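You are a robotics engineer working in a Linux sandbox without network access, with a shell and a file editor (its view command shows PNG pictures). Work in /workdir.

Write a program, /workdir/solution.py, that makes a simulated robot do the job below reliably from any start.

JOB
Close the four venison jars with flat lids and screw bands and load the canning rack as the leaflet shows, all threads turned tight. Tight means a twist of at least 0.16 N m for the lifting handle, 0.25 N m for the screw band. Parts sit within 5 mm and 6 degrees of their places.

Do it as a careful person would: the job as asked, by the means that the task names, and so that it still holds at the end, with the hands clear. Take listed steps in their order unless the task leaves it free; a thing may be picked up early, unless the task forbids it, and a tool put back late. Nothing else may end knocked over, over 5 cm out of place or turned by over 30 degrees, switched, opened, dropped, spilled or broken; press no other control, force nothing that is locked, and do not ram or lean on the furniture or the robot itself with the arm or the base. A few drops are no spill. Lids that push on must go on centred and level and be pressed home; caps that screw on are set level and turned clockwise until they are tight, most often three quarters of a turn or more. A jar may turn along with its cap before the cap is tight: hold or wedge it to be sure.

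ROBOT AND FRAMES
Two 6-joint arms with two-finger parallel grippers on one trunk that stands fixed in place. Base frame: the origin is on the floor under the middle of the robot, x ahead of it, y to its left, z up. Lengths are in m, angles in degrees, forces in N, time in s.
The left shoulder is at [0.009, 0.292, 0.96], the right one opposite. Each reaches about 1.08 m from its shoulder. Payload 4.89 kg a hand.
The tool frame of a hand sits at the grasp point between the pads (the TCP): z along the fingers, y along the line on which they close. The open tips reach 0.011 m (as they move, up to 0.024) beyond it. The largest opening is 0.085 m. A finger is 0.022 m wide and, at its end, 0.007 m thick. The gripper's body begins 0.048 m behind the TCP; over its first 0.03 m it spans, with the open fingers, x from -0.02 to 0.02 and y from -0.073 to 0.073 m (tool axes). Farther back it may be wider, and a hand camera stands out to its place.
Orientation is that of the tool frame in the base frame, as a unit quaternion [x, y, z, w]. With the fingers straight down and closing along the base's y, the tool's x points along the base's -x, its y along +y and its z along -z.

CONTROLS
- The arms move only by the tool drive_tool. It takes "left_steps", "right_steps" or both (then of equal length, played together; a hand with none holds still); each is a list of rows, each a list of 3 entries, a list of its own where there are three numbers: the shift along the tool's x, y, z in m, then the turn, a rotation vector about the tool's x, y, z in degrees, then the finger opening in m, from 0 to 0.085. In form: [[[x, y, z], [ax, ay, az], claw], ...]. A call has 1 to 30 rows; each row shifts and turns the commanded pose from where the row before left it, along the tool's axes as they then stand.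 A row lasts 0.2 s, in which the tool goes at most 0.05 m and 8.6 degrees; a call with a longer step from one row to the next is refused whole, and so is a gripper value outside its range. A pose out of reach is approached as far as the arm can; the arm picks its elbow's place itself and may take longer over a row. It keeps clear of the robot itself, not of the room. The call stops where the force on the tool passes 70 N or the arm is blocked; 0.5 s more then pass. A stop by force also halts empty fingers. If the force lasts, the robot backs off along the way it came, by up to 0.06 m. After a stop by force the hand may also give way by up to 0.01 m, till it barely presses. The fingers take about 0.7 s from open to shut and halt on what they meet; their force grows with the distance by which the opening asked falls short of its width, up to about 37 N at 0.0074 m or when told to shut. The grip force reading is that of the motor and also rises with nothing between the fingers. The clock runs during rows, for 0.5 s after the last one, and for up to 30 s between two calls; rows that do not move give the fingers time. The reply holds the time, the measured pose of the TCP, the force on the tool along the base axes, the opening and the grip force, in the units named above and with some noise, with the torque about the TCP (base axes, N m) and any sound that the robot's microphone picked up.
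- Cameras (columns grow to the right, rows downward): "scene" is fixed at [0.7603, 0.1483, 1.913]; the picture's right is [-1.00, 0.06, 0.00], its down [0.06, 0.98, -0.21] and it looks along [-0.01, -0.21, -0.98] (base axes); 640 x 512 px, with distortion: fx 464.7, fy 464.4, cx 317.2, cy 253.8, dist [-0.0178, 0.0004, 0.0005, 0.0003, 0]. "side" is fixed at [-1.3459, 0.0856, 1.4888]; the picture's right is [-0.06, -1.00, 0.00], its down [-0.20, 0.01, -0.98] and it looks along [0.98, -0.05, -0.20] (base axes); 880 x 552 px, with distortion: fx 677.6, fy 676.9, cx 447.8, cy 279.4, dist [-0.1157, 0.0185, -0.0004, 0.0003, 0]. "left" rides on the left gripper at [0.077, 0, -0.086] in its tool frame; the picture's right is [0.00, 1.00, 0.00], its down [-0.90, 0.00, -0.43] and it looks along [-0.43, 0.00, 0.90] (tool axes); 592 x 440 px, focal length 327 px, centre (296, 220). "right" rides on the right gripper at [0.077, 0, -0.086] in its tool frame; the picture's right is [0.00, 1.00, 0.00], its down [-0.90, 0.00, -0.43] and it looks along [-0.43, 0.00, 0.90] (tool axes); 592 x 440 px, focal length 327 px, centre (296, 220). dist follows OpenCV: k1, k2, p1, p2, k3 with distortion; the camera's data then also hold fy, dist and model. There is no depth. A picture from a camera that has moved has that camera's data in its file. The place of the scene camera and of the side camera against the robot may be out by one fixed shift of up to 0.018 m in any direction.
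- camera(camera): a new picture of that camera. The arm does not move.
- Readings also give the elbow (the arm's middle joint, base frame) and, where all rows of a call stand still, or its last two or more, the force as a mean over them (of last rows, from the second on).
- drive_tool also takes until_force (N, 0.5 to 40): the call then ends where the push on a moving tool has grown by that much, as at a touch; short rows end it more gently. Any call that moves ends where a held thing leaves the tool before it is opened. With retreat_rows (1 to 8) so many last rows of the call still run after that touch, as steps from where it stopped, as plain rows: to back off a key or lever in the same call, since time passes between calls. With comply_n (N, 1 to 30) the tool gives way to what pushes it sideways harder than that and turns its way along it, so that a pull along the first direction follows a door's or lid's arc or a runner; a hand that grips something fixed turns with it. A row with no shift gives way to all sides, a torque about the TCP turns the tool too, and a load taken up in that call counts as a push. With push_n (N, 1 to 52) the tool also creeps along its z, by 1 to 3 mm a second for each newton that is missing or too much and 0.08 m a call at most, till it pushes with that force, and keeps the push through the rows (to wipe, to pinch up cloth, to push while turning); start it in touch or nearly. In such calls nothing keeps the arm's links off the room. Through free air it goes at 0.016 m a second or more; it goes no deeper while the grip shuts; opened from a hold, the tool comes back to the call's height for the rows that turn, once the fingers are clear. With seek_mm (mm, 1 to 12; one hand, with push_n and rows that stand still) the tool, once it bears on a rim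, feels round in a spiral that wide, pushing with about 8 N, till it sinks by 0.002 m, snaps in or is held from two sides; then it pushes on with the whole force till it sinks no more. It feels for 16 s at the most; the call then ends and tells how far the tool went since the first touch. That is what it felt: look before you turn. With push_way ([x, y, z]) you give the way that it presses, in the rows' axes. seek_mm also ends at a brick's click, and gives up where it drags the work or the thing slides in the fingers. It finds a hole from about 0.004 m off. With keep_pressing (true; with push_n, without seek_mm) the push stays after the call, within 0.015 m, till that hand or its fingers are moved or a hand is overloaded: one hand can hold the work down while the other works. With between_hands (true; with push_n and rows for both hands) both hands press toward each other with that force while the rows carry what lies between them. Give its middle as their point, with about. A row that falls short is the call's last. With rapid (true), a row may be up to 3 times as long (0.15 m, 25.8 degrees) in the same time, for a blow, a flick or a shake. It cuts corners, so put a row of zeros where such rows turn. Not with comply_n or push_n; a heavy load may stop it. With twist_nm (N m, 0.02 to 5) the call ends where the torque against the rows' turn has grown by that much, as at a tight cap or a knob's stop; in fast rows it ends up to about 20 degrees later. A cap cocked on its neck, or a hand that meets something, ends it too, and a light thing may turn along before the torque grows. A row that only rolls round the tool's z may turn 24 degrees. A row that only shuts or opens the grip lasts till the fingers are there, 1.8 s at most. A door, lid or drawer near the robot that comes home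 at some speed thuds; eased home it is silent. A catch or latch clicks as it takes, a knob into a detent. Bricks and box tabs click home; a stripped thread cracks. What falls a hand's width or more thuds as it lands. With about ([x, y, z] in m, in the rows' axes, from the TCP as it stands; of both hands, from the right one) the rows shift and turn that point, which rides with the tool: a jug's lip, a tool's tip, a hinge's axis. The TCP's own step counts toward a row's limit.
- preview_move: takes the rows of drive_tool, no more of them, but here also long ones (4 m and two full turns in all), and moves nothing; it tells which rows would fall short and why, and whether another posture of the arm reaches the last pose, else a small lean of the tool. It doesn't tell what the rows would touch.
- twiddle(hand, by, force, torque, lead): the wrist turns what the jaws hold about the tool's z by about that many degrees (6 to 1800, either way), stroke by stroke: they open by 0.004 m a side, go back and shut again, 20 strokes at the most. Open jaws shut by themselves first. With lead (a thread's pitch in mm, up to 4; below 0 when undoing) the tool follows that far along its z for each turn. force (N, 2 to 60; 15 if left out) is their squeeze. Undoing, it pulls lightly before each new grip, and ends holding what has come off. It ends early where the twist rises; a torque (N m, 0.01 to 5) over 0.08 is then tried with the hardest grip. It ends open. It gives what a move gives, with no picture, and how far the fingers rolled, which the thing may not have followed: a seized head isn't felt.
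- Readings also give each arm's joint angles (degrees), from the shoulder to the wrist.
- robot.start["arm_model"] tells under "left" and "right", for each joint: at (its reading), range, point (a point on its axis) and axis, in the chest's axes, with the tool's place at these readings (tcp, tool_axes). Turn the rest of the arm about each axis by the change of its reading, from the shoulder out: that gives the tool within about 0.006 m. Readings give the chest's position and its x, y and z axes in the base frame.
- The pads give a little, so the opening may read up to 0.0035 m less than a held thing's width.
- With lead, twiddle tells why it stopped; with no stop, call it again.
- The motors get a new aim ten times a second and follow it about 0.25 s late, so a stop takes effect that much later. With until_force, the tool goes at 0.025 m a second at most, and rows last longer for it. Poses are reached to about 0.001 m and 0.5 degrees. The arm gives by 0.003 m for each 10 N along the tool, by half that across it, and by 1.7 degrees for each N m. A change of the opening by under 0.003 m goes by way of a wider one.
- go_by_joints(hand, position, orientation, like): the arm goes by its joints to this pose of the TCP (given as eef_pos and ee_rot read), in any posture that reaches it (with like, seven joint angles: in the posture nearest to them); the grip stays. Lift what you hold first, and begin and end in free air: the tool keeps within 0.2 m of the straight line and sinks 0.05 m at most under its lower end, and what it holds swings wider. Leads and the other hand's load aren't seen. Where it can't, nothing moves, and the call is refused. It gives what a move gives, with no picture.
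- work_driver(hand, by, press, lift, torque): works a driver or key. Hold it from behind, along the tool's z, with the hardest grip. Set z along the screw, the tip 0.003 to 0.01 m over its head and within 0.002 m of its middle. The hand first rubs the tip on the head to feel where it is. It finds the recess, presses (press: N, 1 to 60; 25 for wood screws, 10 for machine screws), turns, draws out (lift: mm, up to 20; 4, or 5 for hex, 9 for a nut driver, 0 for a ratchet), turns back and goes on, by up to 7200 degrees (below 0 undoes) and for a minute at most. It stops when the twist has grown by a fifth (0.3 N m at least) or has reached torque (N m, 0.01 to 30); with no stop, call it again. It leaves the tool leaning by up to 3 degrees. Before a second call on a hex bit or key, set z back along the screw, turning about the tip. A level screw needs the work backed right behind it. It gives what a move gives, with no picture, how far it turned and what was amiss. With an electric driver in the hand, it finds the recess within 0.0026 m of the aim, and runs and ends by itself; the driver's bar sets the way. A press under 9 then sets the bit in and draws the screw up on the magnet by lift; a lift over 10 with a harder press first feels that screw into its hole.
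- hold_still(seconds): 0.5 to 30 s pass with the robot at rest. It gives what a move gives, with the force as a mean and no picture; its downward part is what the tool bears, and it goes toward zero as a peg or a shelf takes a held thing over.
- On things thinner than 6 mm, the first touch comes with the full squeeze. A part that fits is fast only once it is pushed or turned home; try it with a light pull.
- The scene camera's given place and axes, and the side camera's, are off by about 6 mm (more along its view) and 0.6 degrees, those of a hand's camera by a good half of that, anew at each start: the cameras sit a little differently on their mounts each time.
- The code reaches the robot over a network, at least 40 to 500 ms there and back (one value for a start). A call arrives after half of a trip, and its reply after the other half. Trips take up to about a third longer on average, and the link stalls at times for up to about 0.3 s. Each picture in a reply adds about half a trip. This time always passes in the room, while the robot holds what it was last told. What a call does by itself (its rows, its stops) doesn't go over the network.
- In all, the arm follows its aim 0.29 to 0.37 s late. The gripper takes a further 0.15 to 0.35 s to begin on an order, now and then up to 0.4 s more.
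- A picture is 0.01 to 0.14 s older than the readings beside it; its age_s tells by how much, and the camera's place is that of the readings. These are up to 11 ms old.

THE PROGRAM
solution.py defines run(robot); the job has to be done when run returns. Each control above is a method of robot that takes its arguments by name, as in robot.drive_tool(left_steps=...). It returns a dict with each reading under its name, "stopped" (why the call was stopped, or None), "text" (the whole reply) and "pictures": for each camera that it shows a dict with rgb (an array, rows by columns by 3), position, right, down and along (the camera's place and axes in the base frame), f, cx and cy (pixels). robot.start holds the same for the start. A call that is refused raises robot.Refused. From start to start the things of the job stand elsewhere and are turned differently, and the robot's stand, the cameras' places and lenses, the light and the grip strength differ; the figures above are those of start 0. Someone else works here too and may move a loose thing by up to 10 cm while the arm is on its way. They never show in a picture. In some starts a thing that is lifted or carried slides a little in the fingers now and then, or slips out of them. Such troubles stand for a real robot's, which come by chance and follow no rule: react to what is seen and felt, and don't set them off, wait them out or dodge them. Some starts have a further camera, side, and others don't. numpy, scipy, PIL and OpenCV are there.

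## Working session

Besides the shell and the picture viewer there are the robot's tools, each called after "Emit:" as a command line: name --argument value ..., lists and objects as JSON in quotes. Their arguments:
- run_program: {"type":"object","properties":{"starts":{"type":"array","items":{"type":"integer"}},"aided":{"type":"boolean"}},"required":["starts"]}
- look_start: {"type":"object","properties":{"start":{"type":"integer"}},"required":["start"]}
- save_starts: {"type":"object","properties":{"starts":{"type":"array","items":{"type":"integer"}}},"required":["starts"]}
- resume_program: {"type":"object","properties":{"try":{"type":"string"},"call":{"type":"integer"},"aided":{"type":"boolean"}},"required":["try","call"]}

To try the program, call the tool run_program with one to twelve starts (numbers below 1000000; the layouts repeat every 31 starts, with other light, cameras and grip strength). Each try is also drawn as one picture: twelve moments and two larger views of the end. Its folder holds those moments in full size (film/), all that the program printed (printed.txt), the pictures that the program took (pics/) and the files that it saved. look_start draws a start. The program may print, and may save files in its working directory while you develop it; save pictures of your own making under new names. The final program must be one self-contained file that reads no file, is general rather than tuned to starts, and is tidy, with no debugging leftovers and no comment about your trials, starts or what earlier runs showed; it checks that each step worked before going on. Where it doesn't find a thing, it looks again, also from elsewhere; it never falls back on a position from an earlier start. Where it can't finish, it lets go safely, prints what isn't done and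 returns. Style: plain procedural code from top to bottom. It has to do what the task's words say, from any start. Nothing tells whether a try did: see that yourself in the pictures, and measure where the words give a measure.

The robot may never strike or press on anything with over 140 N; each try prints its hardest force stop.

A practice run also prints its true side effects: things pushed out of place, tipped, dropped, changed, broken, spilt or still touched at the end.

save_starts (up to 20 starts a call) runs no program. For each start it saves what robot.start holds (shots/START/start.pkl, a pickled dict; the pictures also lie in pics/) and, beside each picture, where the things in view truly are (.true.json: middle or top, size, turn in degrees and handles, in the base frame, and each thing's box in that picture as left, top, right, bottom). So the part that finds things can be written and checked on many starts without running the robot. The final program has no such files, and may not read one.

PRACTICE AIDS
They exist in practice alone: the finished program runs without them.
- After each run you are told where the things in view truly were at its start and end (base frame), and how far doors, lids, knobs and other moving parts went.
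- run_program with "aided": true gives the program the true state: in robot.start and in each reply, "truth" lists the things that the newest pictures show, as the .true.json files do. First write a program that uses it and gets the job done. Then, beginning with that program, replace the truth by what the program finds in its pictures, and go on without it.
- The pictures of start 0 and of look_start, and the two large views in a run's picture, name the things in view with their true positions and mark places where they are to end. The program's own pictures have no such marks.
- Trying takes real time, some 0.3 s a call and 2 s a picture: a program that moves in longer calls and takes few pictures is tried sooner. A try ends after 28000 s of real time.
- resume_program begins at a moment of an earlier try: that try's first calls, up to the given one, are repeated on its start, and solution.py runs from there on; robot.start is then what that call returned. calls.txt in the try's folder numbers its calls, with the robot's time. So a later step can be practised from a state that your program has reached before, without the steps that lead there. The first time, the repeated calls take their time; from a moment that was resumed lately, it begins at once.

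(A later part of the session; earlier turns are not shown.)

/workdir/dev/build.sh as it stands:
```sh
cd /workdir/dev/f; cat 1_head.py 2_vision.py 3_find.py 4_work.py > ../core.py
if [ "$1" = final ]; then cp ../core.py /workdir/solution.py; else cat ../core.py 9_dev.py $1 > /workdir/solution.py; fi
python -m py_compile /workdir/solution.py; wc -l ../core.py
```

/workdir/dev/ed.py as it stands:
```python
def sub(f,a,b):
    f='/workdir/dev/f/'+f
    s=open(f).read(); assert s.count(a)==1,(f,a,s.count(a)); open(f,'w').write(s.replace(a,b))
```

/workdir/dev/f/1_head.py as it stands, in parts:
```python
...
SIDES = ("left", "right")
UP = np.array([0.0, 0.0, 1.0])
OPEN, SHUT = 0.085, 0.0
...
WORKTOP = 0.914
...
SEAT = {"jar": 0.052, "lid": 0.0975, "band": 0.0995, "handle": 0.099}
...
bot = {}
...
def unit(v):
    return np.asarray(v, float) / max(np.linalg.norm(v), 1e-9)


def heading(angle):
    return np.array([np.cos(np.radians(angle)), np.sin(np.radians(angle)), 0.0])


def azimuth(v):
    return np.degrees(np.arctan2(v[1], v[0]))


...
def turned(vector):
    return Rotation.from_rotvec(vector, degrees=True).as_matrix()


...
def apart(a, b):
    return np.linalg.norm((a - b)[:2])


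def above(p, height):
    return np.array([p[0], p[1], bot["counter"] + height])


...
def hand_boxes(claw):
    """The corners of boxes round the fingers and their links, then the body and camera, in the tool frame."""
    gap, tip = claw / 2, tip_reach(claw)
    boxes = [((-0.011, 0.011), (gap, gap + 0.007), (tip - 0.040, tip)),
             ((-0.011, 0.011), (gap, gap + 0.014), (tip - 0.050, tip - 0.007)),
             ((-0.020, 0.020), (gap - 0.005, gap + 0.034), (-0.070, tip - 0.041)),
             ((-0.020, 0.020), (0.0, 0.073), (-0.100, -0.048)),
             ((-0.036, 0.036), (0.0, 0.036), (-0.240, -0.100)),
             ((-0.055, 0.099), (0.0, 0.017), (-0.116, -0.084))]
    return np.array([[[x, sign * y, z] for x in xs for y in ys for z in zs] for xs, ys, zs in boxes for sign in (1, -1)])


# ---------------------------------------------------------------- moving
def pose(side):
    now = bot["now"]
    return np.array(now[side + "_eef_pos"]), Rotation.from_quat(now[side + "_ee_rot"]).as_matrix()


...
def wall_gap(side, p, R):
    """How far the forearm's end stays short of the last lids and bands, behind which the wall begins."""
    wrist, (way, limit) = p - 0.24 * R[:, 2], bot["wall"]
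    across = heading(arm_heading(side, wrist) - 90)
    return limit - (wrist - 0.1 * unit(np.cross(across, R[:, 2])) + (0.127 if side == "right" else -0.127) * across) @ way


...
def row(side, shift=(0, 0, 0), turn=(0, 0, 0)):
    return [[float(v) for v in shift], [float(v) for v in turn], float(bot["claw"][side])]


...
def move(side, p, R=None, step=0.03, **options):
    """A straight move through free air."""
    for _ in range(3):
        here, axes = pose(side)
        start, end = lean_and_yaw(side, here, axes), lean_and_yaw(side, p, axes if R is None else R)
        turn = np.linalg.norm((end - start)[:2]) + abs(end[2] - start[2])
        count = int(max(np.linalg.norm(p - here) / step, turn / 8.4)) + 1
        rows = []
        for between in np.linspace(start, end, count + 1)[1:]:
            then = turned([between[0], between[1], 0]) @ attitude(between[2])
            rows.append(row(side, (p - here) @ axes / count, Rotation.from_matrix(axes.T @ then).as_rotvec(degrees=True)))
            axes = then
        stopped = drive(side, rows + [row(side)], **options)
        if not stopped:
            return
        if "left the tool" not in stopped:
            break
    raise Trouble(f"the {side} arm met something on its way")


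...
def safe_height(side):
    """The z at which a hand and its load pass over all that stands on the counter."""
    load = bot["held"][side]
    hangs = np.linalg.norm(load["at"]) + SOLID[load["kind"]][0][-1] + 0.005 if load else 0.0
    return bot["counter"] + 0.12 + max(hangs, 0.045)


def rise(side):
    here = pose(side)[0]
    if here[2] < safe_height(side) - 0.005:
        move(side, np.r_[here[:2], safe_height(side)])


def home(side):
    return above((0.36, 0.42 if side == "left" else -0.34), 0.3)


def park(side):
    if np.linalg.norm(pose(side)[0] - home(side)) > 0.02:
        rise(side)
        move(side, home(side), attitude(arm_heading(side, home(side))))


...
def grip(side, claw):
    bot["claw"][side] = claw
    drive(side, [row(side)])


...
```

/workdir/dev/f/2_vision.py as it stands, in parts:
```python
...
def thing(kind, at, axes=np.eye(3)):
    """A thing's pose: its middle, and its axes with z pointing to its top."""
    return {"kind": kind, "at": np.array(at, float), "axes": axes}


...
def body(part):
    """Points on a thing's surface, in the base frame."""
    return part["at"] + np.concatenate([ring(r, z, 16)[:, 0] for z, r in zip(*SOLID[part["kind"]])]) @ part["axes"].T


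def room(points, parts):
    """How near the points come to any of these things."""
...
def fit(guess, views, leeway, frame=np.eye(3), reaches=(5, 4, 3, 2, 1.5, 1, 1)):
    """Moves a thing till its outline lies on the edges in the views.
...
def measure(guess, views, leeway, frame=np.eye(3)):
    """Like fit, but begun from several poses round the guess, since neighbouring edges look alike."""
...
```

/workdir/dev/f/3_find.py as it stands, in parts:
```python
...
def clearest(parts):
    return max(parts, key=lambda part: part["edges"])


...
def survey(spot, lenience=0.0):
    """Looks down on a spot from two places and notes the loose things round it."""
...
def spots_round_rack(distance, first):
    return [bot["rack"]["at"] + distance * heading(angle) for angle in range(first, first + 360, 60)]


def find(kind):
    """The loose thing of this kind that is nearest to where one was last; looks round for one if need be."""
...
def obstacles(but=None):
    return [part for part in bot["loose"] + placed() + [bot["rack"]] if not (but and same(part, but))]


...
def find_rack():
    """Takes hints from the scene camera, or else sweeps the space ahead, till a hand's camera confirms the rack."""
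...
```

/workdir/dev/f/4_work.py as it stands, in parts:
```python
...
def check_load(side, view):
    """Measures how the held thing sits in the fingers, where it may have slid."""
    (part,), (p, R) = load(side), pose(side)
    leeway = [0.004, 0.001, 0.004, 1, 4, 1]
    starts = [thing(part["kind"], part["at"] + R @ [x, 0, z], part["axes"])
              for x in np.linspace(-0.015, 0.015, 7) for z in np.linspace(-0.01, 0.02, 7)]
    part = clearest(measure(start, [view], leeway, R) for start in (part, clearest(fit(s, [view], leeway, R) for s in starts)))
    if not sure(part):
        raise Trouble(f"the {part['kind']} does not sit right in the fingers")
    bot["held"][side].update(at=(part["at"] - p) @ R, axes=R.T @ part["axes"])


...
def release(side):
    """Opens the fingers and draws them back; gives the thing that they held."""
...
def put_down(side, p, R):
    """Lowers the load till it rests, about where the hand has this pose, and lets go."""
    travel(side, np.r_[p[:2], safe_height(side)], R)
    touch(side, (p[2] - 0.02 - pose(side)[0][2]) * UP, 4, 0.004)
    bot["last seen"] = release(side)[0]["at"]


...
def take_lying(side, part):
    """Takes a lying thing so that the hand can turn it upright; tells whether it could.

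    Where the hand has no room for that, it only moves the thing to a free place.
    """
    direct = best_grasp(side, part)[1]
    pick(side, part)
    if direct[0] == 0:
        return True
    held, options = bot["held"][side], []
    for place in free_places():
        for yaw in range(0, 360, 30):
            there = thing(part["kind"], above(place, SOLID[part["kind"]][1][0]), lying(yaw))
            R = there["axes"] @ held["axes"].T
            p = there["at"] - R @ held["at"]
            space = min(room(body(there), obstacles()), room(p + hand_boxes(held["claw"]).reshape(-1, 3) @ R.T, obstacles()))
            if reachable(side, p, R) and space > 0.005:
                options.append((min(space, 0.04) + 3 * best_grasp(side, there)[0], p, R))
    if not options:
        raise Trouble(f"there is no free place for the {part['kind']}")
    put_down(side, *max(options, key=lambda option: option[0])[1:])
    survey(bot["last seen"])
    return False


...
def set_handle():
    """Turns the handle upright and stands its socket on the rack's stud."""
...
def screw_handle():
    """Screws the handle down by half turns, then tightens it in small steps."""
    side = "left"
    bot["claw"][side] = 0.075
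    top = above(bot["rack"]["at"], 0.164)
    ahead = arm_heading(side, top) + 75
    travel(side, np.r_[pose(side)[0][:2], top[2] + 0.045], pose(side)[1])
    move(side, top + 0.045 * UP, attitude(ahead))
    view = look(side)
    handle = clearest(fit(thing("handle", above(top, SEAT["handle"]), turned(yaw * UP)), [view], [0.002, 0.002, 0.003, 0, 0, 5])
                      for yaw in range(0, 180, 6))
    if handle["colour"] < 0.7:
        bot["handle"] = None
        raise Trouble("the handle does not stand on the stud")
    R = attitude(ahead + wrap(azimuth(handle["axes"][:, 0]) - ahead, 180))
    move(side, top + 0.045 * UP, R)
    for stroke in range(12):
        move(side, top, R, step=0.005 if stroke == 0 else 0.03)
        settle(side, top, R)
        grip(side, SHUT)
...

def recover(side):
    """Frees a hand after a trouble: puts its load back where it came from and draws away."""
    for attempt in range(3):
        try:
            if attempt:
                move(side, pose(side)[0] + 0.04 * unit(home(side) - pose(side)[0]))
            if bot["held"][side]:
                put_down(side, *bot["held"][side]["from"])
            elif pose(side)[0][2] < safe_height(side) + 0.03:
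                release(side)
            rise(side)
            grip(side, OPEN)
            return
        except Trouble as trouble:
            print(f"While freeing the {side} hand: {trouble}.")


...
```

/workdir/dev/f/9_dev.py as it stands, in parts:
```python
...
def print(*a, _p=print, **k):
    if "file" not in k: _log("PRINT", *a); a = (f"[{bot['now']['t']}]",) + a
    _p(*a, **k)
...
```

```bash
cd /workdir; export PYTHONPATH=$PYTHONPATH:/workdir/dev; python - <<'E'
f='dev/f/4_work.py'; s=open(f).read(); i=s.index('def recover(side):')
s=s[:i]+'''def take_stock():
    """Finds the rack and all that lies round it, and from these the side on which the wall stands."""
    for side in SIDES:
        park(side)
    find_rack()
    rack = bot["rack"]
    bot["last seen"] = rack["at"]
    for spot in spots_round_rack(0.25, 210):
        survey(spot)
    for kind in ("jar", "lid", "band"):
        find(kind)
    closures = np.array([part["at"] for part in bot["loose"] if part["kind"] in ("lid", "band")])
    way = heading(azimuth(closures.mean(0) - rack["at"]))
    bot["wall"] = way, (closures @ way).max()
    bot["ground"] = [part["at"] for part in bot["loose"] if part["kind"] == "jar"]
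    bot["holes"].sort(key=lambda hole: -apart(rack["at"] + rack["axes"] @ hole, bot["shoulder"]["left"]))


def recover(side):
    """Frees a hand after a trouble: puts its load back where it came from, draws away and looks what lies there."""
    for attempt in range(3):
        try:
            if attempt:
                move(side, pose(side)[0] + 0.04 * unit(home(side) - pose(side)[0]))
            if bot["held"][side]:
                put_down(side, *bot["held"][side]["from"])
            elif pose(side)[0][2] < safe_height(side) + 0.03:
                release(side)
            rise(side)
            grip(side, OPEN)
            survey(bot["last seen"])
            return
        except Trouble as trouble:
            print(f"While freeing the {side} hand: {trouble}.")


def next_step():
    """The first step of the leaflet that is not done: its name, hand, function and hole."""
    stage = min(bot["stage"])
    if stage < 4:
        return (("loading a jar", "left", load_jar), ("laying a lid", "right", lay_lid),
                ("screwing a band on", "right", screw_band),
                ("tightening a band", "right", tighten_band))[stage] + (bot["stage"].index(stage),)
    return "fitting the handle", "left", None, None


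def follow_leaflet():
    """Does step after step, and a failed one again; gives the name of the step at which it gave up, if any."""
    while True:
        name, side, step, hole = next_step()
        if bot["patience"] <= 0:
            return name
        try:
            if step:
                step(hole)
                bot["stage"][hole] += 1
            elif not bot["handle"]:
                set_handle()
            else:
                screw_handle()
                return None
        except Trouble as trouble:
            print(f"While {name}: {trouble}.")
            bot["patience"] -= 1
            recover(side)


def run(robot):
    start = robot.start
    chest = np.array(start["chest position"])
    bot.update(robot=robot, now=start, counter=WORKTOP, casts={}, loose=[], picked={}, tried=[], handle=None,
               patience=20, holes=[0.065 * heading(90 * k) for k in range(4)], stage=[0] * 4,
               claw={side: OPEN for side in SIDES}, held={side: None for side in SIDES},
               mount={side: np.zeros(6) for side in SIDES},
               shoulder={side: chest + start["arm_model"][side]["point"][0] for side in SIDES})
    undone = "loading a jar"
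    try:
        take_stock()
        undone = follow_leaflet()
    except Trouble as trouble:
        print(f"While looking round: {trouble}.")
    for side in SIDES:
        try:
            move(side, pose(side)[0] + 0.03 * UP)
            park(side)
        except Trouble as trouble:
            print(f"While drawing the {side} hand away: {trouble}.")
    print(f"Not done: {undone} and what follows it." if undone else "Done.")
'''
open(f,'w').write(s)
E
bash dev/build.sh; awk 'length>120{print FILENAME":"FNR": "length}' dev/f/[1-4]*.py
```

```text
1181 ../core.py
dev/f/1_head.py:104: 121
dev/f/1_head.py:139: 122
dev/f/1_head.py:179: 122
dev/f/4_work.py:68: 127
dev/f/4_work.py:171: 125
dev/f/4_work.py:330: 128
```

```bash
cd /workdir; export PYTHONPATH=$PYTHONPATH:/workdir/dev; cat > /tmp/e3.py <<'E'
from ed import sub
sub('1_head.py','''    return np.array([[[x, sign * y, z] for x in xs for y in ys for z in zs] for xs, ys, zs in boxes for sign in (1, -1)])
''','''    return np.array([[[x, sign * y, z] for x in xs for y in ys for z in zs]
                     for xs, ys, zs in boxes for sign in (1, -1)])
''')
sub('1_head.py','''    return limit - (wrist - 0.1 * unit(np.cross(across, R[:, 2])) + (0.127 if side == "right" else -0.127) * across) @ way
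''','''    forearm = wrist - 0.1 * unit(np.cross(across, R[:, 2])) + (0.127 if side == "right" else -0.127) * across
    return limit - forearm @ way
''')
sub('1_head.py','''            rows.append(row(side, (p - here) @ axes / count, Rotation.from_matrix(axes.T @ then).as_rotvec(degrees=True)))
''','''            change = Rotation.from_matrix(axes.T @ then).as_rotvec(degrees=True)
            rows.append(row(side, (p - here) @ axes / count, change))
''')
sub('4_work.py','''    part = clearest(measure(start, [view], leeway, R) for start in (part, clearest(fit(s, [view], leeway, R) for s in starts)))
''','''    slid = clearest(fit(start, [view], leeway, R) for start in starts)
    part = clearest(measure(start, [view], leeway, R) for start in (part, slid))
''')
sub('4_work.py','''            space = min(room(body(there), obstacles()), room(p + hand_boxes(held["claw"]).reshape(-1, 3) @ R.T, obstacles()))
''','''            hand = p + hand_boxes(held["claw"]).reshape(-1, 3) @ R.T
            space = room(np.concatenate([body(there), hand]), obstacles())
''')
sub('4_work.py','''    handle = clearest(fit(thing("handle", above(top, SEAT["handle"]), turned(yaw * UP)), [view], [0.002, 0.002, 0.003, 0, 0, 5])
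                      for yaw in range(0, 180, 6))
''','''    guesses = [thing("handle", above(top, SEAT["handle"]), turned(yaw * UP)) for yaw in range(0, 180, 6)]
    handle = clearest(fit(guess, [view], [0.002, 0.002, 0.003, 0, 0, 5]) for guess in guesses)
''')
E
python /tmp/e3.py; bash dev/build.sh; awk 'length>120{print FILENAME":"FNR": "length}' dev/f/[1-4]*.py; cat dev/summ.py; df -h /workdir | tail -1; du -sh runs
```

```text
1186 ../core.py
import sys,re,glob
for r in sys.argv[1:]:
  for d in sorted(glob.glob(f'/workdir/runs/{r}*')):
    L=open(d+'/log.txt').read().split('\n'); print('==',d.split('/')[-1], L[-2][:60])
    for i,l in enumerate(L):
        if 'STEP' in l: step=l
        if 'PRINT' in l and 'Done' not in l: print('  ',l[:110],'|',step.split('STEP')[1][:40] if 'step' in dir() else '')
        elif '-> None' in l or 'calibrate False' in l: print('  ',L[i-1].split('look')[-1],l[:80])
/dev/vda        252G  5.6G   76G   7% /
3.9G	runs
```

Emit:
run_program --starts '[23,27,51,32,33,34,35,36,37,38,39,40]' --aided true

```text
start 23: the program ran to its end; ended at 1736 s after 727 calls; force stops 0; side effects: none; picture: runs/029_start23/film.png
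truly, at the start (base frame, m): canning rack middle [0.526, 0.009, 0.938], turned -46.0 degrees; venison jar middle [0.392, 0.101, 0.96], turned -52.0 degrees; flat lid middle [0.806, -0.106, 0.932], turned -39.0 degrees; venison jar middle [0.492, 0.21, 0.96], turned 44.0 degrees; flat lid middle [0.873, -0.16, 0.932], turned -39.0 degrees; venison jar middle [0.306, 0.128, 0.96], turned -137.0 degrees; flat lid middle [0.751, -0.174, 0.932], turned -39.0 degrees; venison jar middle [0.517, 0.369, 0.96], turned 163.0 degrees; flat lid middle [0.818, -0.228, 0.932], turned -39.0 degrees; lifting handle middle [0.604, 0.167, 0.923], turned 54.0 degrees; screw band middle [0.609, -0.158, 0.922], turned -40.0 degrees; screw band middle [0.678, -0.251, 0.922], turned -44.0 degrees; screw band middle [0.742, -0.311, 0.922], turned -43.0 degrees; screw band middle [0.671, -0.07, 0.922], turned -42.0 degrees; steel mixing bowl middle [0.757, 0.262, 0.976], turned -45.0 degrees; ribbed draining board middle [0.812, -0.167, 0.922], turned -39.0 degrees
truly, at the end (base frame, m): canning rack middle [0.526, 0.009, 0.938], turned -46.0 degrees; venison jar middle [0.592, 0.007, 0.966], turned -77.0 degrees; flat lid middle [0.526, -0.056, 1.011], turned -75.0 degrees; venison jar middle [0.526, -0.056, 0.966], turned 1.0 degrees; flat lid middle [0.462, 0.011, 1.011], turned -69.0 degrees; venison jar middle [0.527, 0.073, 0.966], turned -158.0 degrees; flat lid middle [0.591, 0.007, 1.011], turned -69.0 degrees; venison jar middle [0.463, 0.01, 0.966], turned 102.0 degrees; flat lid middle [0.527, 0.073, 1.011], turned -64.0 degrees; lifting handle middle [0.526, 0.009, 1.009], turned -136.0 degrees; screw band middle [0.592, 0.007, 1.008], turned -168.0 degrees; screw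 band middle [0.527, 0.073, 1.008], turned -163.0 degrees; screw band middle [0.463, 0.01, 1.008], turned -156.0 degrees; screw band middle [0.526, -0.056, 1.008], turned 135.0 degrees; measuring jug middle [0.629, 0.587, 0.986], turned 115.0 degrees
[1735.5] Done.

start 27: the program ran to its end; ended at 1794 s after 724 calls; force stops 0; side effects: none; picture: runs/029_start27/film.png
truly, at the start (base frame, m): canning rack middle [0.622, 0.099, 0.938], turned -45.0 degrees; venison jar middle [0.425, 0.205, 0.96], turned -44.0 degrees; flat lid middle [0.909, -0.003, 0.932], turned -53.0 degrees; venison jar middle [0.53, 0.236, 0.96], turned 15.0 degrees; flat lid middle [0.96, -0.072, 0.932], turned -53.0 degrees; venison jar middle [0.454, 0.311, 0.96], turned 90.0 degrees; flat lid middle [0.838, -0.056, 0.932], turned -53.0 degrees; venison jar middle [0.634, 0.39, 0.96], turned 141.0 degrees; flat lid middle [0.89, -0.125, 0.932], turned -53.0 degrees; lifting handle middle [0.681, 0.242, 0.923], turned 43.0 degrees; screw band middle [0.68, -0.077, 0.922], turned -35.0 degrees; screw band middle [0.772, -0.145, 0.922], turned -62.0 degrees; screw band middle [0.808, -0.246, 0.922], turned 155.0 degrees; screw band middle [0.752, 0.015, 0.922], turned -45.0 degrees; steel mixing bowl middle [0.827, 0.333, 0.976], turned -45.0 degrees
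truly, at the end (base frame, m): canning rack middle [0.622, 0.099, 0.938], turned -45.0 degrees; venison jar middle [0.624, 0.034, 0.966], turned -79.0 degrees; flat lid middle [0.624, 0.034, 1.011], turned -104.0 degrees; venison jar middle [0.689, 0.099, 0.966], turned -32.0 degrees; flat lid middle [0.559, 0.1, 1.011], turned -84.0 degrees; venison jar middle [0.624, 0.165, 0.966], turned 34.0 degrees; flat lid middle [0.688, 0.1, 1.011], turned -91.0 degrees; venison jar middle [0.559, 0.1, 0.966], turned 78.0 degrees; flat lid middle [0.624, 0.164, 1.011], turned -85.0 degrees; lifting handle middle [0.622, 0.099, 1.009], turned -129.0 degrees; screw band middle [0.624, 0.034, 1.008], turned -154.0 degrees; screw band middle [0.624, 0.165, 1.008], turned 170.0 degrees; screw band middle [0.559, 0.1, 1.008], turned 36.0 degrees; screw band middle [0.689, 0.099, 1.008], turned 71.0 degrees
[349.4] While loading a jar: a jar is no longer where it was.
[1793.9] Done.

start 51: the program ran to its end; ended at 1860 s after 783 calls; force stops 0; side effects: none; picture: runs/029_start51/film.png
truly, at the start (base frame, m): canning rack middle [0.567, 0.115, 0.938], turned -49.0 degrees; venison jar middle [0.407, 0.192, 0.96], turned -50.0 degrees; flat lid middle [0.876, 0.033, 0.932], turned -45.0 degrees; venison jar middle [0.472, 0.294, 0.96], turned -9.0 degrees; flat lid middle [0.937, -0.028, 0.932], turned -45.0 degrees; venison jar middle [0.399, 0.498, 0.96], turned -50.0 degrees; flat lid middle [0.814, -0.029, 0.932], turned -45.0 degrees; venison jar middle [0.539, 0.476, 0.96], turned 175.0 degrees; flat lid middle [0.874, -0.09, 0.932], turned -45.0 degrees; lifting handle middle [0.659, 0.255, 0.923], turned 46.0 degrees; screw band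 middle [0.625, -0.055, 0.922], turned -53.0 degrees; screw band middle [0.687, -0.141, 0.922], turned -45.0 degrees; screw band middle [0.782, -0.176, 0.922], turned 151.0 degrees; screw band middle [0.698, -0.005, 0.922], turned -40.0 degrees; steel mixing bowl middle [0.792, 0.368, 0.976], turned -45.0 degrees
truly, at the end (base frame, m): canning rack middle [0.567, 0.115, 0.938], turned -50.0 degrees; venison jar middle [0.634, 0.11, 0.966], turned -101.0 degrees; flat lid middle [0.563, 0.052, 1.011], turned -96.0 degrees; venison jar middle [0.563, 0.052, 0.966], turned -66.0 degrees; flat lid middle [0.502, 0.123, 1.011], turned -68.0 degrees; venison jar middle [0.502, 0.122, 0.966], turned -140.0 degrees; flat lid middle [0.633, 0.11, 1.011], turned -81.0 degrees; venison jar middle [0.574, 0.18, 0.966], turned 91.0 degrees; flat lid middle [0.573, 0.18, 1.011], turned -76.0 degrees; lifting handle middle [0.567, 0.115, 1.009], turned -134.0 degrees; screw band middle [0.634, 0.11, 1.008], turned -173.0 degrees; screw band middle [0.574, 0.18, 1.008], turned -171.0 degrees; screw band middle [0.502, 0.122, 1.008], turned 31.0 degrees; screw band middle [0.563, 0.052, 1.008], turned -160.0 degrees
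truly, parts that move: kitchen scale tare button slides from 0 (shut) to 2 (open) mm: -0 at the start, -0 to -0 on the way, -0 at the end
[999.5] While laying a lid: the lid slipped out of the fingers.
[1859.6] Done.

start 32: the program ran to its end; ended at 1571 s after 726 calls; force stops 0; side effects: none; picture: runs/029_start32/film.png
truly, at the start (base frame, m): canning rack middle [0.586, -0.008, 0.938], turned -45.0 degrees; venison jar middle [0.386, 0.044, 0.96], turned -9.0 degrees; flat lid middle [0.847, -0.134, 0.932], turned -37.0 degrees; venison jar middle [0.462, 0.177, 0.96], turned 45.0 degrees; flat lid middle [0.915, -0.187, 0.932], turned -37.0 degrees; venison jar middle [0.374, 0.247, 0.96], turned -13.0 degrees; flat lid middle [0.793, -0.204, 0.932], turned -37.0 degrees; venison jar middle [0.507, 0.306, 0.96], turned 151.0 degrees; flat lid middle [0.862, -0.257, 0.932], turned -37.0 degrees; lifting handle middle [0.645, 0.136, 0.923], turned 43.0 degrees; screw band middle [0.643, -0.191, 0.922], turned -47.0 degrees; screw band middle [0.705, -0.252, 0.922], turned -45.0 degrees; screw band middle [0.768, -0.346, 0.922], turned -168.0 degrees; screw band middle [0.707, -0.132, 0.922], turned -43.0 degrees
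truly, at the end (base frame, m): canning rack middle [0.587, -0.008, 0.938], turned -45.0 degrees; venison jar middle [0.654, -0.007, 0.966], turned -25.0 degrees; flat lid middle [0.588, -0.072, 1.011], turned -75.0 degrees; venison jar middle [0.589, -0.073, 0.966], turned 7.0 degrees; flat lid middle [0.523, -0.008, 1.011], turned -66.0 degrees; venison jar middle [0.588, 0.059, 0.966], turned -56.0 degrees; flat lid middle [0.653, -0.007, 1.011], turned -69.0 degrees; venison jar middle [0.524, -0.008, 0.966], turned 95.0 degrees; flat lid middle [0.588, 0.059, 1.011], turned -64.0 degrees; lifting handle middle [0.587, -0.008, 1.009], turned -134.0 degrees; screw band middle [0.654, -0.007, 1.008], turned -175.0 degrees; screw band middle [0.588, 0.059, 1.008], turned -163.0 degrees; screw band middle [0.524, -0.008, 1.008], turned 83.0 degrees; screw band middle [0.589, -0.073, 1.008], turned -178.0 degrees; kitchen scale tare button middle [0.381, 0.629, 0.933], slid to -0.0 (shut 0.0, open 0.002); measuring jug middle [0.665, 0.552, 0.986], turned 115.0 degrees
truly, parts that move: kitchen scale tare button slides from 0 (shut) to 2 (open) mm: -0 at the start, -0 to -0 on the way, -0 at the end
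[1571.2] Done.

start 33: the program ran to its end; ended at 1612 s after 717 calls; force stops 0; side effects: none; picture: runs/029_start33/film.png
truly, at the start (base frame, m): canning rack middle [0.585, -0.016, 0.938], turned -42.0 degrees; venison jar middle [0.488, 0.137, 0.96], turned -44.0 degrees; flat lid middle [0.878, -0.129, 0.932], turned -47.0 degrees; venison jar middle [0.383, 0.074, 0.96], turned -54.0 degrees; flat lid middle [0.937, -0.192, 0.932], turned -47.0 degrees; venison jar middle [0.406, 0.213, 0.96], turned 102.0 degrees; flat lid middle [0.814, -0.189, 0.932], turned -47.0 degrees; venison jar middle [0.559, 0.29, 0.96], turned 179.0 degrees; flat lid middle [0.873, -0.252, 0.932], turned -47.0 degrees; lifting handle middle [0.645, 0.136, 0.923], turned 43.0 degrees; screw band middle [0.669, -0.2, 0.922], turned -48.0 degrees; screw band middle [0.712, -0.274, 0.922], turned -36.0 degrees; screw band middle [0.776, -0.351, 0.922], turned -118.0 degrees; screw band middle [0.758, -0.086, 0.922], turned -23.0 degrees
truly, at the end (base frame, m): canning rack middle [0.586, -0.016, 0.938], turned -42.0 degrees; venison jar middle [0.652, -0.011, 0.966], turned -72.0 degrees; flat lid middle [0.59, -0.079, 1.011], turned -88.0 degrees; venison jar middle [0.591, -0.079, 0.966], turned -74.0 degrees; flat lid middle [0.52, -0.017, 1.011], turned -82.0 degrees; venison jar middle [0.583, 0.051, 0.966], turned 67.0 degrees; flat lid middle [0.652, -0.011, 1.011], turned -81.0 degrees; venison jar middle [0.52, -0.017, 0.966], turned 127.0 degrees; flat lid middle [0.583, 0.051, 1.011], turned -76.0 degrees; lifting handle middle [0.586, -0.016, 1.009], turned -123.0 degrees; screw band middle [0.652, -0.011, 1.008], turned -178.0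 degrees; screw band middle [0.583, 0.051, 1.008], turned -159.0 degrees; screw band middle [0.52, -0.017, 1.008], turned 124.0 degrees; screw band middle [0.591, -0.079, 1.008], turned -178.0 degrees; measuring jug middle [0.664, 0.552, 0.986], turned 115.0 degrees
[1611.5] Done.

start 34: the program ran to its end; ended at 1613 s after 725 calls; force stops 0; side effects: none; picture: runs/029_start34/film.png
truly, at the start (base frame, m): canning rack middle [0.686, 0.023, 0.938], turned -45.0 degrees; venison jar middle [0.466, 0.101, 0.96], turned -174.0 degrees; flat lid middle [0.969, -0.102, 0.932], turned -45.0 degrees; venison jar middle [0.596, 0.17, 0.96], turned 26.0 degrees; flat lid middle [1.03, -0.162, 0.932], turned -45.0 degrees; venison jar middle [0.504, 0.251, 0.96], turned 70.0 degrees; flat lid middle [0.907, -0.164, 0.932], turned -45.0 degrees; venison jar middle [0.616, 0.273, 0.96], turned 140.0 degrees; flat lid middle [0.968, -0.225, 0.932], turned -45.0 degrees; lifting handle middle [0.751, 0.171, 0.923], turned 43.0 degrees; screw band middle [0.715, -0.169, 0.922], turned -47.0 degrees; screw band middle [0.797, -0.241, 0.922], turned 125.0 degrees; screw band middle [0.858, -0.334, 0.922], turned -95.0 degrees; screw band middle [0.836, -0.062, 0.922], turned -65.0 degrees
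truly, at the end (base frame, m): canning rack middle [0.686, 0.023, 0.938], turned -46.0 degrees; venison jar middle [0.688, 0.09, 0.966], turned 158.0 degrees; flat lid middle [0.688, -0.042, 1.011], turned -95.0 degrees; venison jar middle [0.751, 0.023, 0.966], turned 26.0 degrees; flat lid middle [0.623, 0.025, 1.011], turned -90.0 degrees; venison jar middle [0.623, 0.024, 0.966], turned 26.0 degrees; flat lid middle [0.751, 0.024, 1.011], turned -82.0 degrees; venison jar middle [0.688, -0.042, 0.966], turned 96.0 degrees; flat lid middle [0.688, 0.09, 1.011], turned -76.0 degrees; lifting handle middle [0.686, 0.023, 1.009], turned -133.0 degrees; screw band middle [0.751, 0.023, 1.008], turned -178.0 degrees; screw band middle [0.688, 0.09, 1.008], turned -3.0 degrees; screw band middle [0.623, 0.024, 1.008], turned 149.0 degrees; screw band middle [0.688, -0.042, 1.008], turned 159.0 degrees
[1612.6] Done.

start 35: the program ran to its end; ended at 1573 s after 789 calls; force stops 0; side effects: none; picture: runs/029_start35/film.png
truly, at the start (base frame, m): canning rack middle [0.667, 0.0, 0.938], turned -43.0 degrees; venison jar middle [0.495, 0.127, 0.96], turned -28.0 degrees; flat lid middle [0.953, -0.084, 0.932], turned -31.0 degrees; venison jar middle [0.614, 0.179, 0.96], turned 30.0 degrees; flat lid middle [1.026, -0.128, 0.932], turned -31.0 degrees; venison jar middle [0.51, 0.261, 0.96], turned 83.0 degrees; flat lid middle [0.907, -0.159, 0.932], turned -31.0 degrees; venison jar middle [0.679, 0.311, 0.96], turned 146.0 degrees; flat lid middle [0.98, -0.204, 0.932], turned -31.0 degrees; lifting handle middle [0.824, 0.074, 0.923], turned 31.0 degrees; screw band middle [0.752, -0.166, 0.922], turned -63.0 degrees; screw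 band middle [0.811, -0.234, 0.922], turned -41.0 degrees; screw band middle [0.876, -0.318, 0.922], turned 151.0 degrees; screw band middle [0.806, -0.089, 0.922], turned -41.0 degrees
truly, at the end (base frame, m): canning rack middle [0.667, 0.0, 0.938], turned -43.0 degrees; venison jar middle [0.671, -0.065, 0.966], turned -58.0 degrees; flat lid middle [0.671, -0.065, 1.011], turned -85.0 degrees; venison jar middle [0.734, 0.003, 0.966], turned -8.0 degrees; flat lid middle [0.603, -0.001, 1.011], turned -83.0 degrees; venison jar middle [0.666, 0.065, 0.966], turned 38.0 degrees; flat lid middle [0.734, 0.003, 1.011], turned -67.0 degrees; venison jar middle [0.604, -0.001, 0.966], turned 97.0 degrees; flat lid middle [0.666, 0.066, 1.011], turned -76.0 degrees; lifting handle middle [0.667, 0.0, 1.009], turned -134.0 degrees; screw band middle [0.666, 0.065, 1.008], turned 40.0 degrees; screw band middle [0.671, -0.065, 1.008], turned -167.0 degrees; screw band middle [0.604, -0.001, 1.008], turned 31.0 degrees; screw band middle [0.734, 0.003, 1.008], turned -178.0 degrees
[763.8] While screwing a band on: a band is no longer where it was.
[1573.0] Done.

start 36: the program ran to its end; ended at 1765 s after 754 calls; force stops 0; side effects: none; picture: runs/029_start36/film.png
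truly, at the start (base frame, m): canning rack middle [0.564, -0.016, 0.938], turned -44.0 degrees; venison jar middle [0.397, 0.096, 0.96], turned -43.0 degrees; flat lid middle [0.849, -0.134, 0.932], turned -39.0 degrees; venison jar middle [0.506, 0.152, 0.96], turned 34.0 degrees; flat lid middle [0.916, -0.188, 0.932], turned -39.0 degrees; venison jar middle [0.42, 0.208, 0.96], turned 95.0 degrees; flat lid middle [0.794, -0.203, 0.932], turned -39.0 degrees; venison jar middle [0.585, 0.332, 0.96], turned -158.0 degrees; flat lid middle [0.861, -0.257, 0.932], turned -39.0 degrees; lifting handle middle [0.652, 0.114, 0.923], turned 42.0 degrees; screw band middle [0.64, -0.198, 0.922], turned -44.0 degrees; screw band middle [0.704, -0.289, 0.922], turned -24.0 degrees; screw band middle [0.79, -0.342, 0.922], turned 142.0 degrees; screw band middle [0.748, -0.086, 0.922], turned -34.0 degrees; steel mixing bowl middle [0.792, 0.226, 0.976], turned -45.0 degrees; ribbed draining board middle [0.855, -0.196, 0.922], turned -39.0 degrees
truly, at the end (base frame, m): canning rack middle [0.565, -0.016, 0.938], turned -44.0 degrees; venison jar middle [0.567, -0.081, 0.966], turned -43.0 degrees; flat lid middle [0.567, -0.08, 1.011], turned -81.0 degrees; venison jar middle [0.632, -0.015, 0.966], turned -2.0 degrees; flat lid middle [0.502, -0.016, 1.011], turned -76.0 degrees; venison jar middle [0.566, 0.048, 0.966], turned 54.0 degrees; flat lid middle [0.632, -0.016, 1.011], turned -71.0 degrees; venison jar middle [0.502, -0.016, 0.966], turned 118.0 degrees; flat lid middle [0.565, 0.048, 1.011], turned -64.0 degrees; lifting handle middle [0.565, -0.016, 1.009], turned -129.0 degrees; screw band middle [0.632, -0.015, 1.008], turned -174.0 degrees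; screw band middle [0.566, 0.048, 1.008], turned -140.0 degrees; screw band middle [0.502, -0.016, 1.008], turned 22.0 degrees; screw band middle [0.567, -0.081, 1.008], turned 169.0 degrees; measuring jug middle [0.665, 0.552, 0.986], turned 115.0 degrees
[340.8] While loading a jar: the jar slipped out of the fingers.
[492.5] While loading a jar: a jar is no longer where it was.
[1765.2] Done.

start 37: the program ran to its end; ended at 1986 s after 1005 calls; force stops 0; side effects: none; picture: runs/029_start37/film.png
truly, at the start (base frame, m): canning rack middle [0.679, 0.023, 0.938], turned -43.0 degrees; venison jar middle [0.49, 0.129, 0.96], turned -70.0 degrees; flat lid middle [0.964, -0.092, 0.932], turned -57.0 degrees; venison jar middle [0.581, 0.2, 0.96], turned 37.0 degrees; flat lid middle [1.012, -0.164, 0.932], turned -57.0 degrees; venison jar middle [0.464, 0.326, 0.96], turned 93.0 degrees; flat lid middle [0.891, -0.14, 0.932], turned -57.0 degrees; venison jar middle [0.646, 0.347, 0.96], turned -179.0 degrees; flat lid middle [0.938, -0.212, 0.932], turned -57.0 degrees; lifting handle middle [0.751, 0.171, 0.923], turned 43.0 degrees; screw band middle [0.738, -0.158, 0.922], turned -64.0 degrees; screw band middle [0.807, -0.242, 0.922], turned -32.0 degrees; screw band middle [0.884, -0.313, 0.922], turned -26.0 degrees; screw band middle [0.81, -0.069, 0.922], turned -37.0 degrees
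truly, at the end (base frame, m): canning rack middle [0.679, 0.023, 0.938], turned -44.0 degrees; venison jar middle [0.681, -0.041, 0.966], turned -113.0 degrees; flat lid middle [0.681, -0.041, 1.011], turned -111.0 degrees; venison jar middle [0.746, 0.026, 0.966], turned -12.0 degrees; flat lid middle [0.616, 0.021, 1.011], turned -103.0 degrees; venison jar middle [0.617, 0.021, 0.966], turned 39.0 degrees; flat lid middle [0.747, 0.026, 1.011], turned -113.0 degrees; venison jar middle [0.679, 0.089, 0.966], turned 124.0 degrees; flat lid middle [0.679, 0.09, 1.011], turned -90.0 degrees; lifting handle middle [0.679, 0.023, 1.009], turned -134.0 degrees; screw band middle [0.681, -0.041, 1.008], turned 162.0 degrees; screw band middle [0.679, 0.089, 1.008], turned -164.0 degrees; screw band middle [0.617, 0.021, 1.008], turned -145.0 degrees; screw band middle [0.746, 0.026, 1.008], turned 80.0 degrees
[307.3] While loading a jar: a jar is no longer where it was.
[865.2] While screwing a band on: the band does not go into its place.
[1098.9] While screwing a band on: the band is not centred on its jar.
[1182.4] While screwing a band on: the band is not centred on its jar.
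[1985.7] Done.

start 38: the program ran to its end; ended at 1526 s after 714 calls; force stops 0; side effects: none; picture: runs/029_start38/film.png
truly, at the start (base frame, m): canning rack middle [0.643, 0.047, 0.938], turned -41.0 degrees; venison jar middle [0.47, 0.126, 0.96], turned 108.0 degrees; flat lid middle [0.955, -0.047, 0.932], turned -54.0 degrees; venison jar middle [0.581, 0.218, 0.96], turned 29.0 degrees; flat lid middle [1.005, -0.117, 0.932], turned -54.0 degrees; venison jar middle [0.483, 0.271, 0.96], turned 81.0 degrees; flat lid middle [0.884, -0.099, 0.932], turned -54.0 degrees; venison jar middle [0.626, 0.365, 0.96], turned -172.0 degrees; flat lid middle [0.934, -0.169, 0.932], turned -54.0 degrees; lifting handle middle [0.716, 0.206, 0.923], turned 43.0 degrees; screw band middle [0.703, -0.123, 0.922], turned -36.0 degrees; screw band middle [0.742, -0.223, 0.922], turned -84.0 degrees; screw band middle [0.86, -0.25, 0.922], turned 152.0 degrees; screw band middle [0.802, -0.024, 0.922], turned -47.0 degrees
truly, at the end (base frame, m): canning rack middle [0.643, 0.047, 0.938], turned -42.0 degrees; venison jar middle [0.648, -0.016, 0.966], turned 78.0 degrees; flat lid middle [0.648, -0.016, 1.011], turned -108.0 degrees; venison jar middle [0.707, 0.052, 0.966], turned -14.0 degrees; flat lid middle [0.58, 0.045, 1.011], turned -105.0 degrees; venison jar middle [0.641, 0.114, 0.966], turned 37.0 degrees; flat lid middle [0.707, 0.052, 1.011], turned -92.0 degrees; venison jar middle [0.58, 0.045, 0.966], turned 128.0 degrees; flat lid middle [0.64, 0.114, 1.011], turned -84.0 degrees; lifting handle middle [0.643, 0.047, 1.009], turned -127.0 degrees; screw band middle [0.707, 0.052, 1.008], turned -156.0 degrees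; screw band middle [0.641, 0.114, 1.008], turned 152.0 degrees; screw band middle [0.58, 0.045, 1.008], turned 25.0 degrees; screw band middle [0.648, -0.016, 1.008], turned 173.0 degrees
[1525.7] Done.

start 39: the program ran to its end; ended at 1420 s after 747 calls; force stops 0; side effects: none; picture: runs/029_start39/film.png
truly, at the start (base frame, m): canning rack middle [0.577, 0.055, 0.938], turned -41.0 degrees; venison jar middle [0.425, 0.146, 0.96], turned -134.0 degrees; flat lid middle [0.865, -0.064, 0.932], turned -53.0 degrees; venison jar middle [0.491, 0.203, 0.96], turned 25.0 degrees; flat lid middle [0.917, -0.133, 0.932], turned -53.0 degrees; venison jar middle [0.414, 0.266, 0.96], turned 88.0 degrees; flat lid middle [0.795, -0.118, 0.932], turned -53.0 degrees; venison jar middle [0.517, 0.345, 0.96], turned -161.0 degrees; flat lid middle [0.847, -0.186, 0.932], turned -53.0 degrees; lifting handle middle [0.645, 0.206, 0.923], turned 43.0 degrees; screw band middle [0.637, -0.144, 0.922], turned -54.0 degrees; screw band middle [0.709, -0.196, 0.922], turned -44.0 degrees; screw band middle [0.796, -0.267, 0.922], turned -47.0 degrees; screw band middle [0.738, -0.025, 0.922], turned -65.0 degrees; ribbed draining board middle [0.856, -0.125, 0.922], turned -53.0 degrees
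truly, at the end (base frame, m): canning rack middle [0.578, 0.055, 0.938], turned -41.0 degrees; venison jar middle [0.584, -0.008, 0.966], turned -166.0 degrees; flat lid middle [0.584, -0.008, 1.011], turned -97.0 degrees; venison jar middle [0.644, 0.061, 0.966], turned -20.0 degrees; flat lid middle [0.513, 0.051, 1.011], turned -84.0 degrees; venison jar middle [0.574, 0.121, 0.966], turned 41.0 degrees; flat lid middle [0.644, 0.06, 1.011], turned -88.0 degrees; venison jar middle [0.514, 0.052, 0.966], turned 143.0 degrees; flat lid middle [0.574, 0.122, 1.011], turned -69.0 degrees; lifting handle middle [0.578, 0.055, 1.009], turned -125.0 degrees; screw band middle [0.644, 0.061, 1.008], turned 176.0 degrees; screw band middle [0.574, 0.121, 1.008], turned -170.0 degrees; screw band middle [0.514, 0.052, 1.008], turned -160.0 degrees; screw band middle [0.584, -0.008, 1.008], turned 158.0 degrees; measuring jug middle [0.665, 0.622, 0.986], turned 115.0 degrees
[1420.2] Done.

start 40: the program ran to its end; ended at 1520 s after 695 calls; force stops 0; side effects: none; picture: runs/029_start40/film.png
truly, at the start (base frame, m): canning rack middle [0.622, 0.098, 0.938], turned -45.0 degrees; venison jar middle [0.474, 0.164, 0.96], turned -46.0 degrees; flat lid middle [0.898, -0.039, 0.932], turned -46.0 degrees; venison jar middle [0.535, 0.245, 0.96], turned 27.0 degrees; flat lid middle [0.958, -0.1, 0.932], turned -46.0 degrees; venison jar middle [0.477, 0.364, 0.96], turned 95.0 degrees; flat lid middle [0.835, -0.1, 0.932], turned -46.0 degrees; venison jar middle [0.391, 0.249, 0.96], turned -74.0 degrees; flat lid middle [0.895, -0.162, 0.932], turned -46.0 degrees; lifting handle middle [0.681, 0.242, 0.923], turned 43.0 degrees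; screw band middle [0.674, -0.092, 0.922], turned -37.0 degrees; screw band middle [0.726, -0.167, 0.922], turned -39.0 degrees; screw band middle [0.798, -0.228, 0.922], turned 99.0 degrees; screw band middle [0.783, -0.003, 0.922], turned -72.0 degrees; steel mixing bowl middle [0.827, 0.332, 0.976], turned -45.0 degrees
truly, at the end (base frame, m): canning rack middle [0.622, 0.099, 0.938], turned -45.0 degrees; venison jar middle [0.689, 0.098, 0.966], turned -100.0 degrees; flat lid middle [0.623, 0.035, 1.011], turned -81.0 degrees; venison jar middle [0.624, 0.034, 0.966], turned -20.0 degrees; flat lid middle [0.559, 0.1, 1.011], turned -74.0 degrees; venison jar middle [0.559, 0.099, 0.966], turned 33.0 degrees; flat lid middle [0.689, 0.097, 1.011], turned -79.0 degrees; venison jar middle [0.624, 0.164, 0.966], turned -121.0 degrees; flat lid middle [0.624, 0.164, 1.011], turned -76.0 degrees; lifting handle middle [0.622, 0.099, 1.009], turned -132.0 degrees; screw band middle [0.689, 0.098, 1.008], turned -168.0 degrees; screw band middle [0.624, 0.164, 1.008], turned -164.0 degrees; screw band middle [0.559, 0.099, 1.008], turned -19.0 degrees; screw band middle [0.624, 0.034, 1.008], turned 154.0 degrees
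[1519.9] Done.
```

```bash
cd /workdir; python dev/summ.py 029; grep -n -B22 -A22 "lid slipped" runs/029_start51/log.txt | cut -c1-190
```

```text
== 029_start23 [1735.5 2549] PRINT Done.
== 029_start27 [1793.9 2550] PRINT Done.
    v032_left_pick [349.4 1043]   again jar -> None 
   [349.4 1043] PRINT While loading a jar: a jar is no longer where it was. |  #87 loading a jar 1 [1, 0, 0, 0] loose 
== 029_start32 [1571.2 2391] PRINT Done.
== 029_start33 [1611.5 2370] PRINT Done.
== 029_start34 [1612.6 2414] PRINT Done.
== 029_start35 [1573.0 2409] PRINT Done.
    v074_right_pick [763.8 1590]   again band -> None 
   [763.8 1590] PRINT While screwing a band on: a band is no longer where it was. |  #356 screwing a band on 1 [3, 2, 2, 2] 
== 029_start36 [1765.2 2468] PRINT Done.
   [340.8 972] PRINT While loading a jar: the jar slipped out of the fingers. |  #83 loading a jar 1 [1, 0, 0, 0] loose 
    v046_left_pick [492.5 1172]   again jar -> None 
   [492.5 1172] PRINT While loading a jar: a jar is no longer where it was. |  #160 loading a jar 3 [1, 1, 1, 0] loose
== 029_start37 [1985.7 2789] PRINT Done.
    v032_left_pick [307.3 1024]   again jar -> None 
   [307.3 1024] PRINT While loading a jar: a jar is no longer where it was. |  #86 loading a jar 1 [1, 0, 0, 0] loose 
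   [865.2 1834] PRINT While screwing a band on: the band does not go into its place. |  #297 screwing a band on 0 [2, 2, 2, 2] 
   [1098.9 2110] PRINT While screwing a band on: the band is not centred on its jar. |  #440 screwing a band on 0 [2, 2, 2, 2] 
   [1182.4 2182] PRINT While screwing a band on: the band is not centred on its jar. |  #575 screwing a band on 0 [2, 2, 2, 2] 
== 029_start38 [1525.7 2402] PRINT Done.
== 029_start39 [1420.2 2361] PRINT Done.
== 029_start40 [1519.9 2357] PRINT Done.
== 029_start51 [1859.6 2677] PRINT Done.
   [999.5 1994] PRINT While laying a lid: the lid slipped out of the fingers. |  #323 laying a lid 3 [2, 2, 2, 1] loose 
232-[941.7]   #301 touch<pick right {'until_force': 6} [0.8689, -0.088, 0.951] F [0.1, -0.5, -0.7] M [-0.01, -0.03, 0.04] w 0.0687 
233-[942.9 1938] look v083_right_pick
234-[942.9 1938]   again lid -> lid [ 0.8746 -0.0903  0.9338] az -180 tilt 0.0 e 0.74 c 1.00 err [ 0.6 -0.3  1.8] ttilt 0 moved [ 0.5 -0.2  0.1]
235-[945.4 1940]   grip 0.0 0.0538 31.6
236-[954.9 1951] look v084_right_cover
237-[954.9 1953]   load lid [0.5129 0.1729 1.0536] az -134 tilt 0.3 e 0.00 c 0.00 err [-0.1 -0.1  1.6] ttilt 0 tool [-4.6 -0.2 15.7]
238-[954.9 1953]   again jar -> jar [0.5736 0.1797 0.9659] az -180 tilt 0.0 e 0.48 c 0.94 err [-0.4 -0.3 -0.1] ttilt 0 moved [ 2.  -0.7 -0.2]
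239-[963.1 1962] look v085_right_insert
240-[963.1 1964]   load lid [0.5745 0.18   1.0368] az 55 tilt 0.3 e 0.00 c 0.00 err [-0.5 -0.   1.8] ttilt 1 tool [-4.6 -0.1 15.7]
241-[972.2]   #320 touch<insert right {'until_force': 3} [0.5684, 0.1789, 1.0285] F [-0.6, -0.1, 0.4] M [0.02, 0.03, 0.02] w 0.0538 row 10 (right hand): the force on the tool changed by as m
242-[974.9 1975] look v086_right_cover
243-[974.9 1975]   again lid -> lid [0.573  0.1795 1.0128] az -180 tilt 0.0 e 0.77 c 1.00 err [-0.   0.5  1.8] ttilt 0 moved [-0.6 -0.2  1.2]
244-[974.9 1975] STEP #323 laying a lid 3 [2, 2, 2, 1] loose bababababohali
245-[974.9 1975]   grasp lid -0.0011 gap 0.084 lean 42 to -17
246-[984.3 1982] look v087_right_pick
247-[984.3 1982]   again lid -> lid [ 0.9364 -0.028   0.9335] az -180 tilt 0.0 e 0.76 c 1.00 err [-0.6 -0.   1.5] ttilt 0 moved [ 0.2 -0.3  0.6]
248-[991.1]   #330 touch<pick right {'until_force': 6} [0.9282, -0.0259, 0.949] F [0.3, 0.1, 1.6] M [0.01, 0.0, -0.01] w 0.0688 
249-[992.2 1988] look v088_right_pick
250-[992.2 1988]   again lid -> lid [ 0.9367 -0.0281  0.9337] az -180 tilt 0.0 e 0.75 c 1.00 err [-0.3 -0.1  1.7] ttilt 0 moved [ 0.2 -0.   0.2]
251-[994.8 1990]   grip 0.0 0.0542 31.7
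252-[997.2 1994] SOUND ['heard: thud']
253-[999.5]   #336 move<rise right {} [0.8966, -0.0148, 1.081] F [-0.4, 1.2, -0.8] M [0.03, -0.02, 0.01] w 0.0 row 4 (right hand): the held thing left the tool; the comma
254:[999.5 1994] PRINT While laying a lid: the lid slipped out of the fingers.
255-[1005.6 1999] look v089_right_survey
256-[1007.3 2001] look v090_right_survey
257-[1007.3 2017]   scan jar [1.0628 0.2152 0.9603] az -49 tilt 92.5 e 0.45 c 0.89 err [429.8 105.2  -5.7] ttilt 0
258-[1007.3 2020]   scan lid [ 0.8973 -0.0243  0.928 ] az 43 tilt 14.9 e 0.63 c 1.00 err [ 0.3 -0.3 -1. ] ttilt 19
259-[1007.3 2022]   scan band [ 0.7816 -0.1762  0.9217] az 148 tilt 1.2 e 0.68 c 1.00 err [-0.4 -0.2 -0.3] ttilt 0
260-[1007.3 2022]   scan band [ 0.6966 -0.0045  0.9209] az 26 tilt 1.3 e 0.67 c 1.00 err [-1.4  0.5 -1.1] ttilt 0
261-[1007.3 2026] STEP #343 laying a lid 3 [2, 2, 2, 1] loose bababababohajali
262-[1007.3 2026]   grasp lid -0.0002 gap 0.071 lean 36 to 6
263-[1038.3 2042] look v091_right_pick
264-[1038.3 2043]   again lid -> lid [ 0.8971 -0.0246  0.9297] az 43 tilt 14.9 e 0.70 c 1.00 err [ 0.1 -0.6  0.7] ttilt 19 moved [-0.2 -0.3  1.7]
265-[1047.2]   #351 touch<pick right {'until_force': 6} [0.8912, -0.0273, 0.9477] F [-0.5, -0.5, 3.3] M [-0.1, 0.04, 0.0] w 0.0683 
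266-[1051.8 2052] look v092_right_pick
267-[1051.8 2053]   again lid -> lid [ 0.899  -0.0238  0.9288] az 43 tilt 14.9 e 0.67 c 1.00 err [0.  0.2 0.8] ttilt 19 moved [ 1.9  0.7 -1. ]
268-[1054.3 2054]   grip 0.0 0.0545 31.8
269-[1063.5 2062] look v093_right_cover
270-[1063.5 2063]   load lid [0.4376 0.1139 1.0559] az -166 tilt 1.4 e 0.00 c 0.00 err [-0.4 -0.1  0.9] ttilt 1 tool [-6.9 -0.1 18.1]
271-[1063.5 2064]   again jar -> jar [0.5021 0.1217 0.9654] az -180 tilt 0.0 e 0.52 c 0.99 err [ 0.1  0.7 -0.6] ttilt 0 moved [ 0.2  1.2 -0.6]
272-[1070.9 2070] look v094_right_insert
273-[1070.9 2072]   load lid [0.4996 0.1204 1.0374] az 12 tilt 0.4 e 0.00 c 0.00 err [-0.4  0.4  1.4] ttilt 1 tool [-6.8 -0.1 17.9]
274-[1079.8]   #373 touch<insert right {'until_force': 3} [0.5002, 0.1218, 1.0326] F [0.4, 0.4, 1.0] M [-0.03, -0.01, -0.04] w 0.0545 row 11 (right hand): the force on the tool changed by as
275-[1082.7 2081] look v095_right_cover
276-[1082.7 2081]   again lid -> lid [0.5017 0.1218 1.013 ] az -180 tilt 0.0 e 0.70 c 1.00 err [-0.3 -0.2  2. ] ttilt 0 moved [-0.4  0.   1.4]
```

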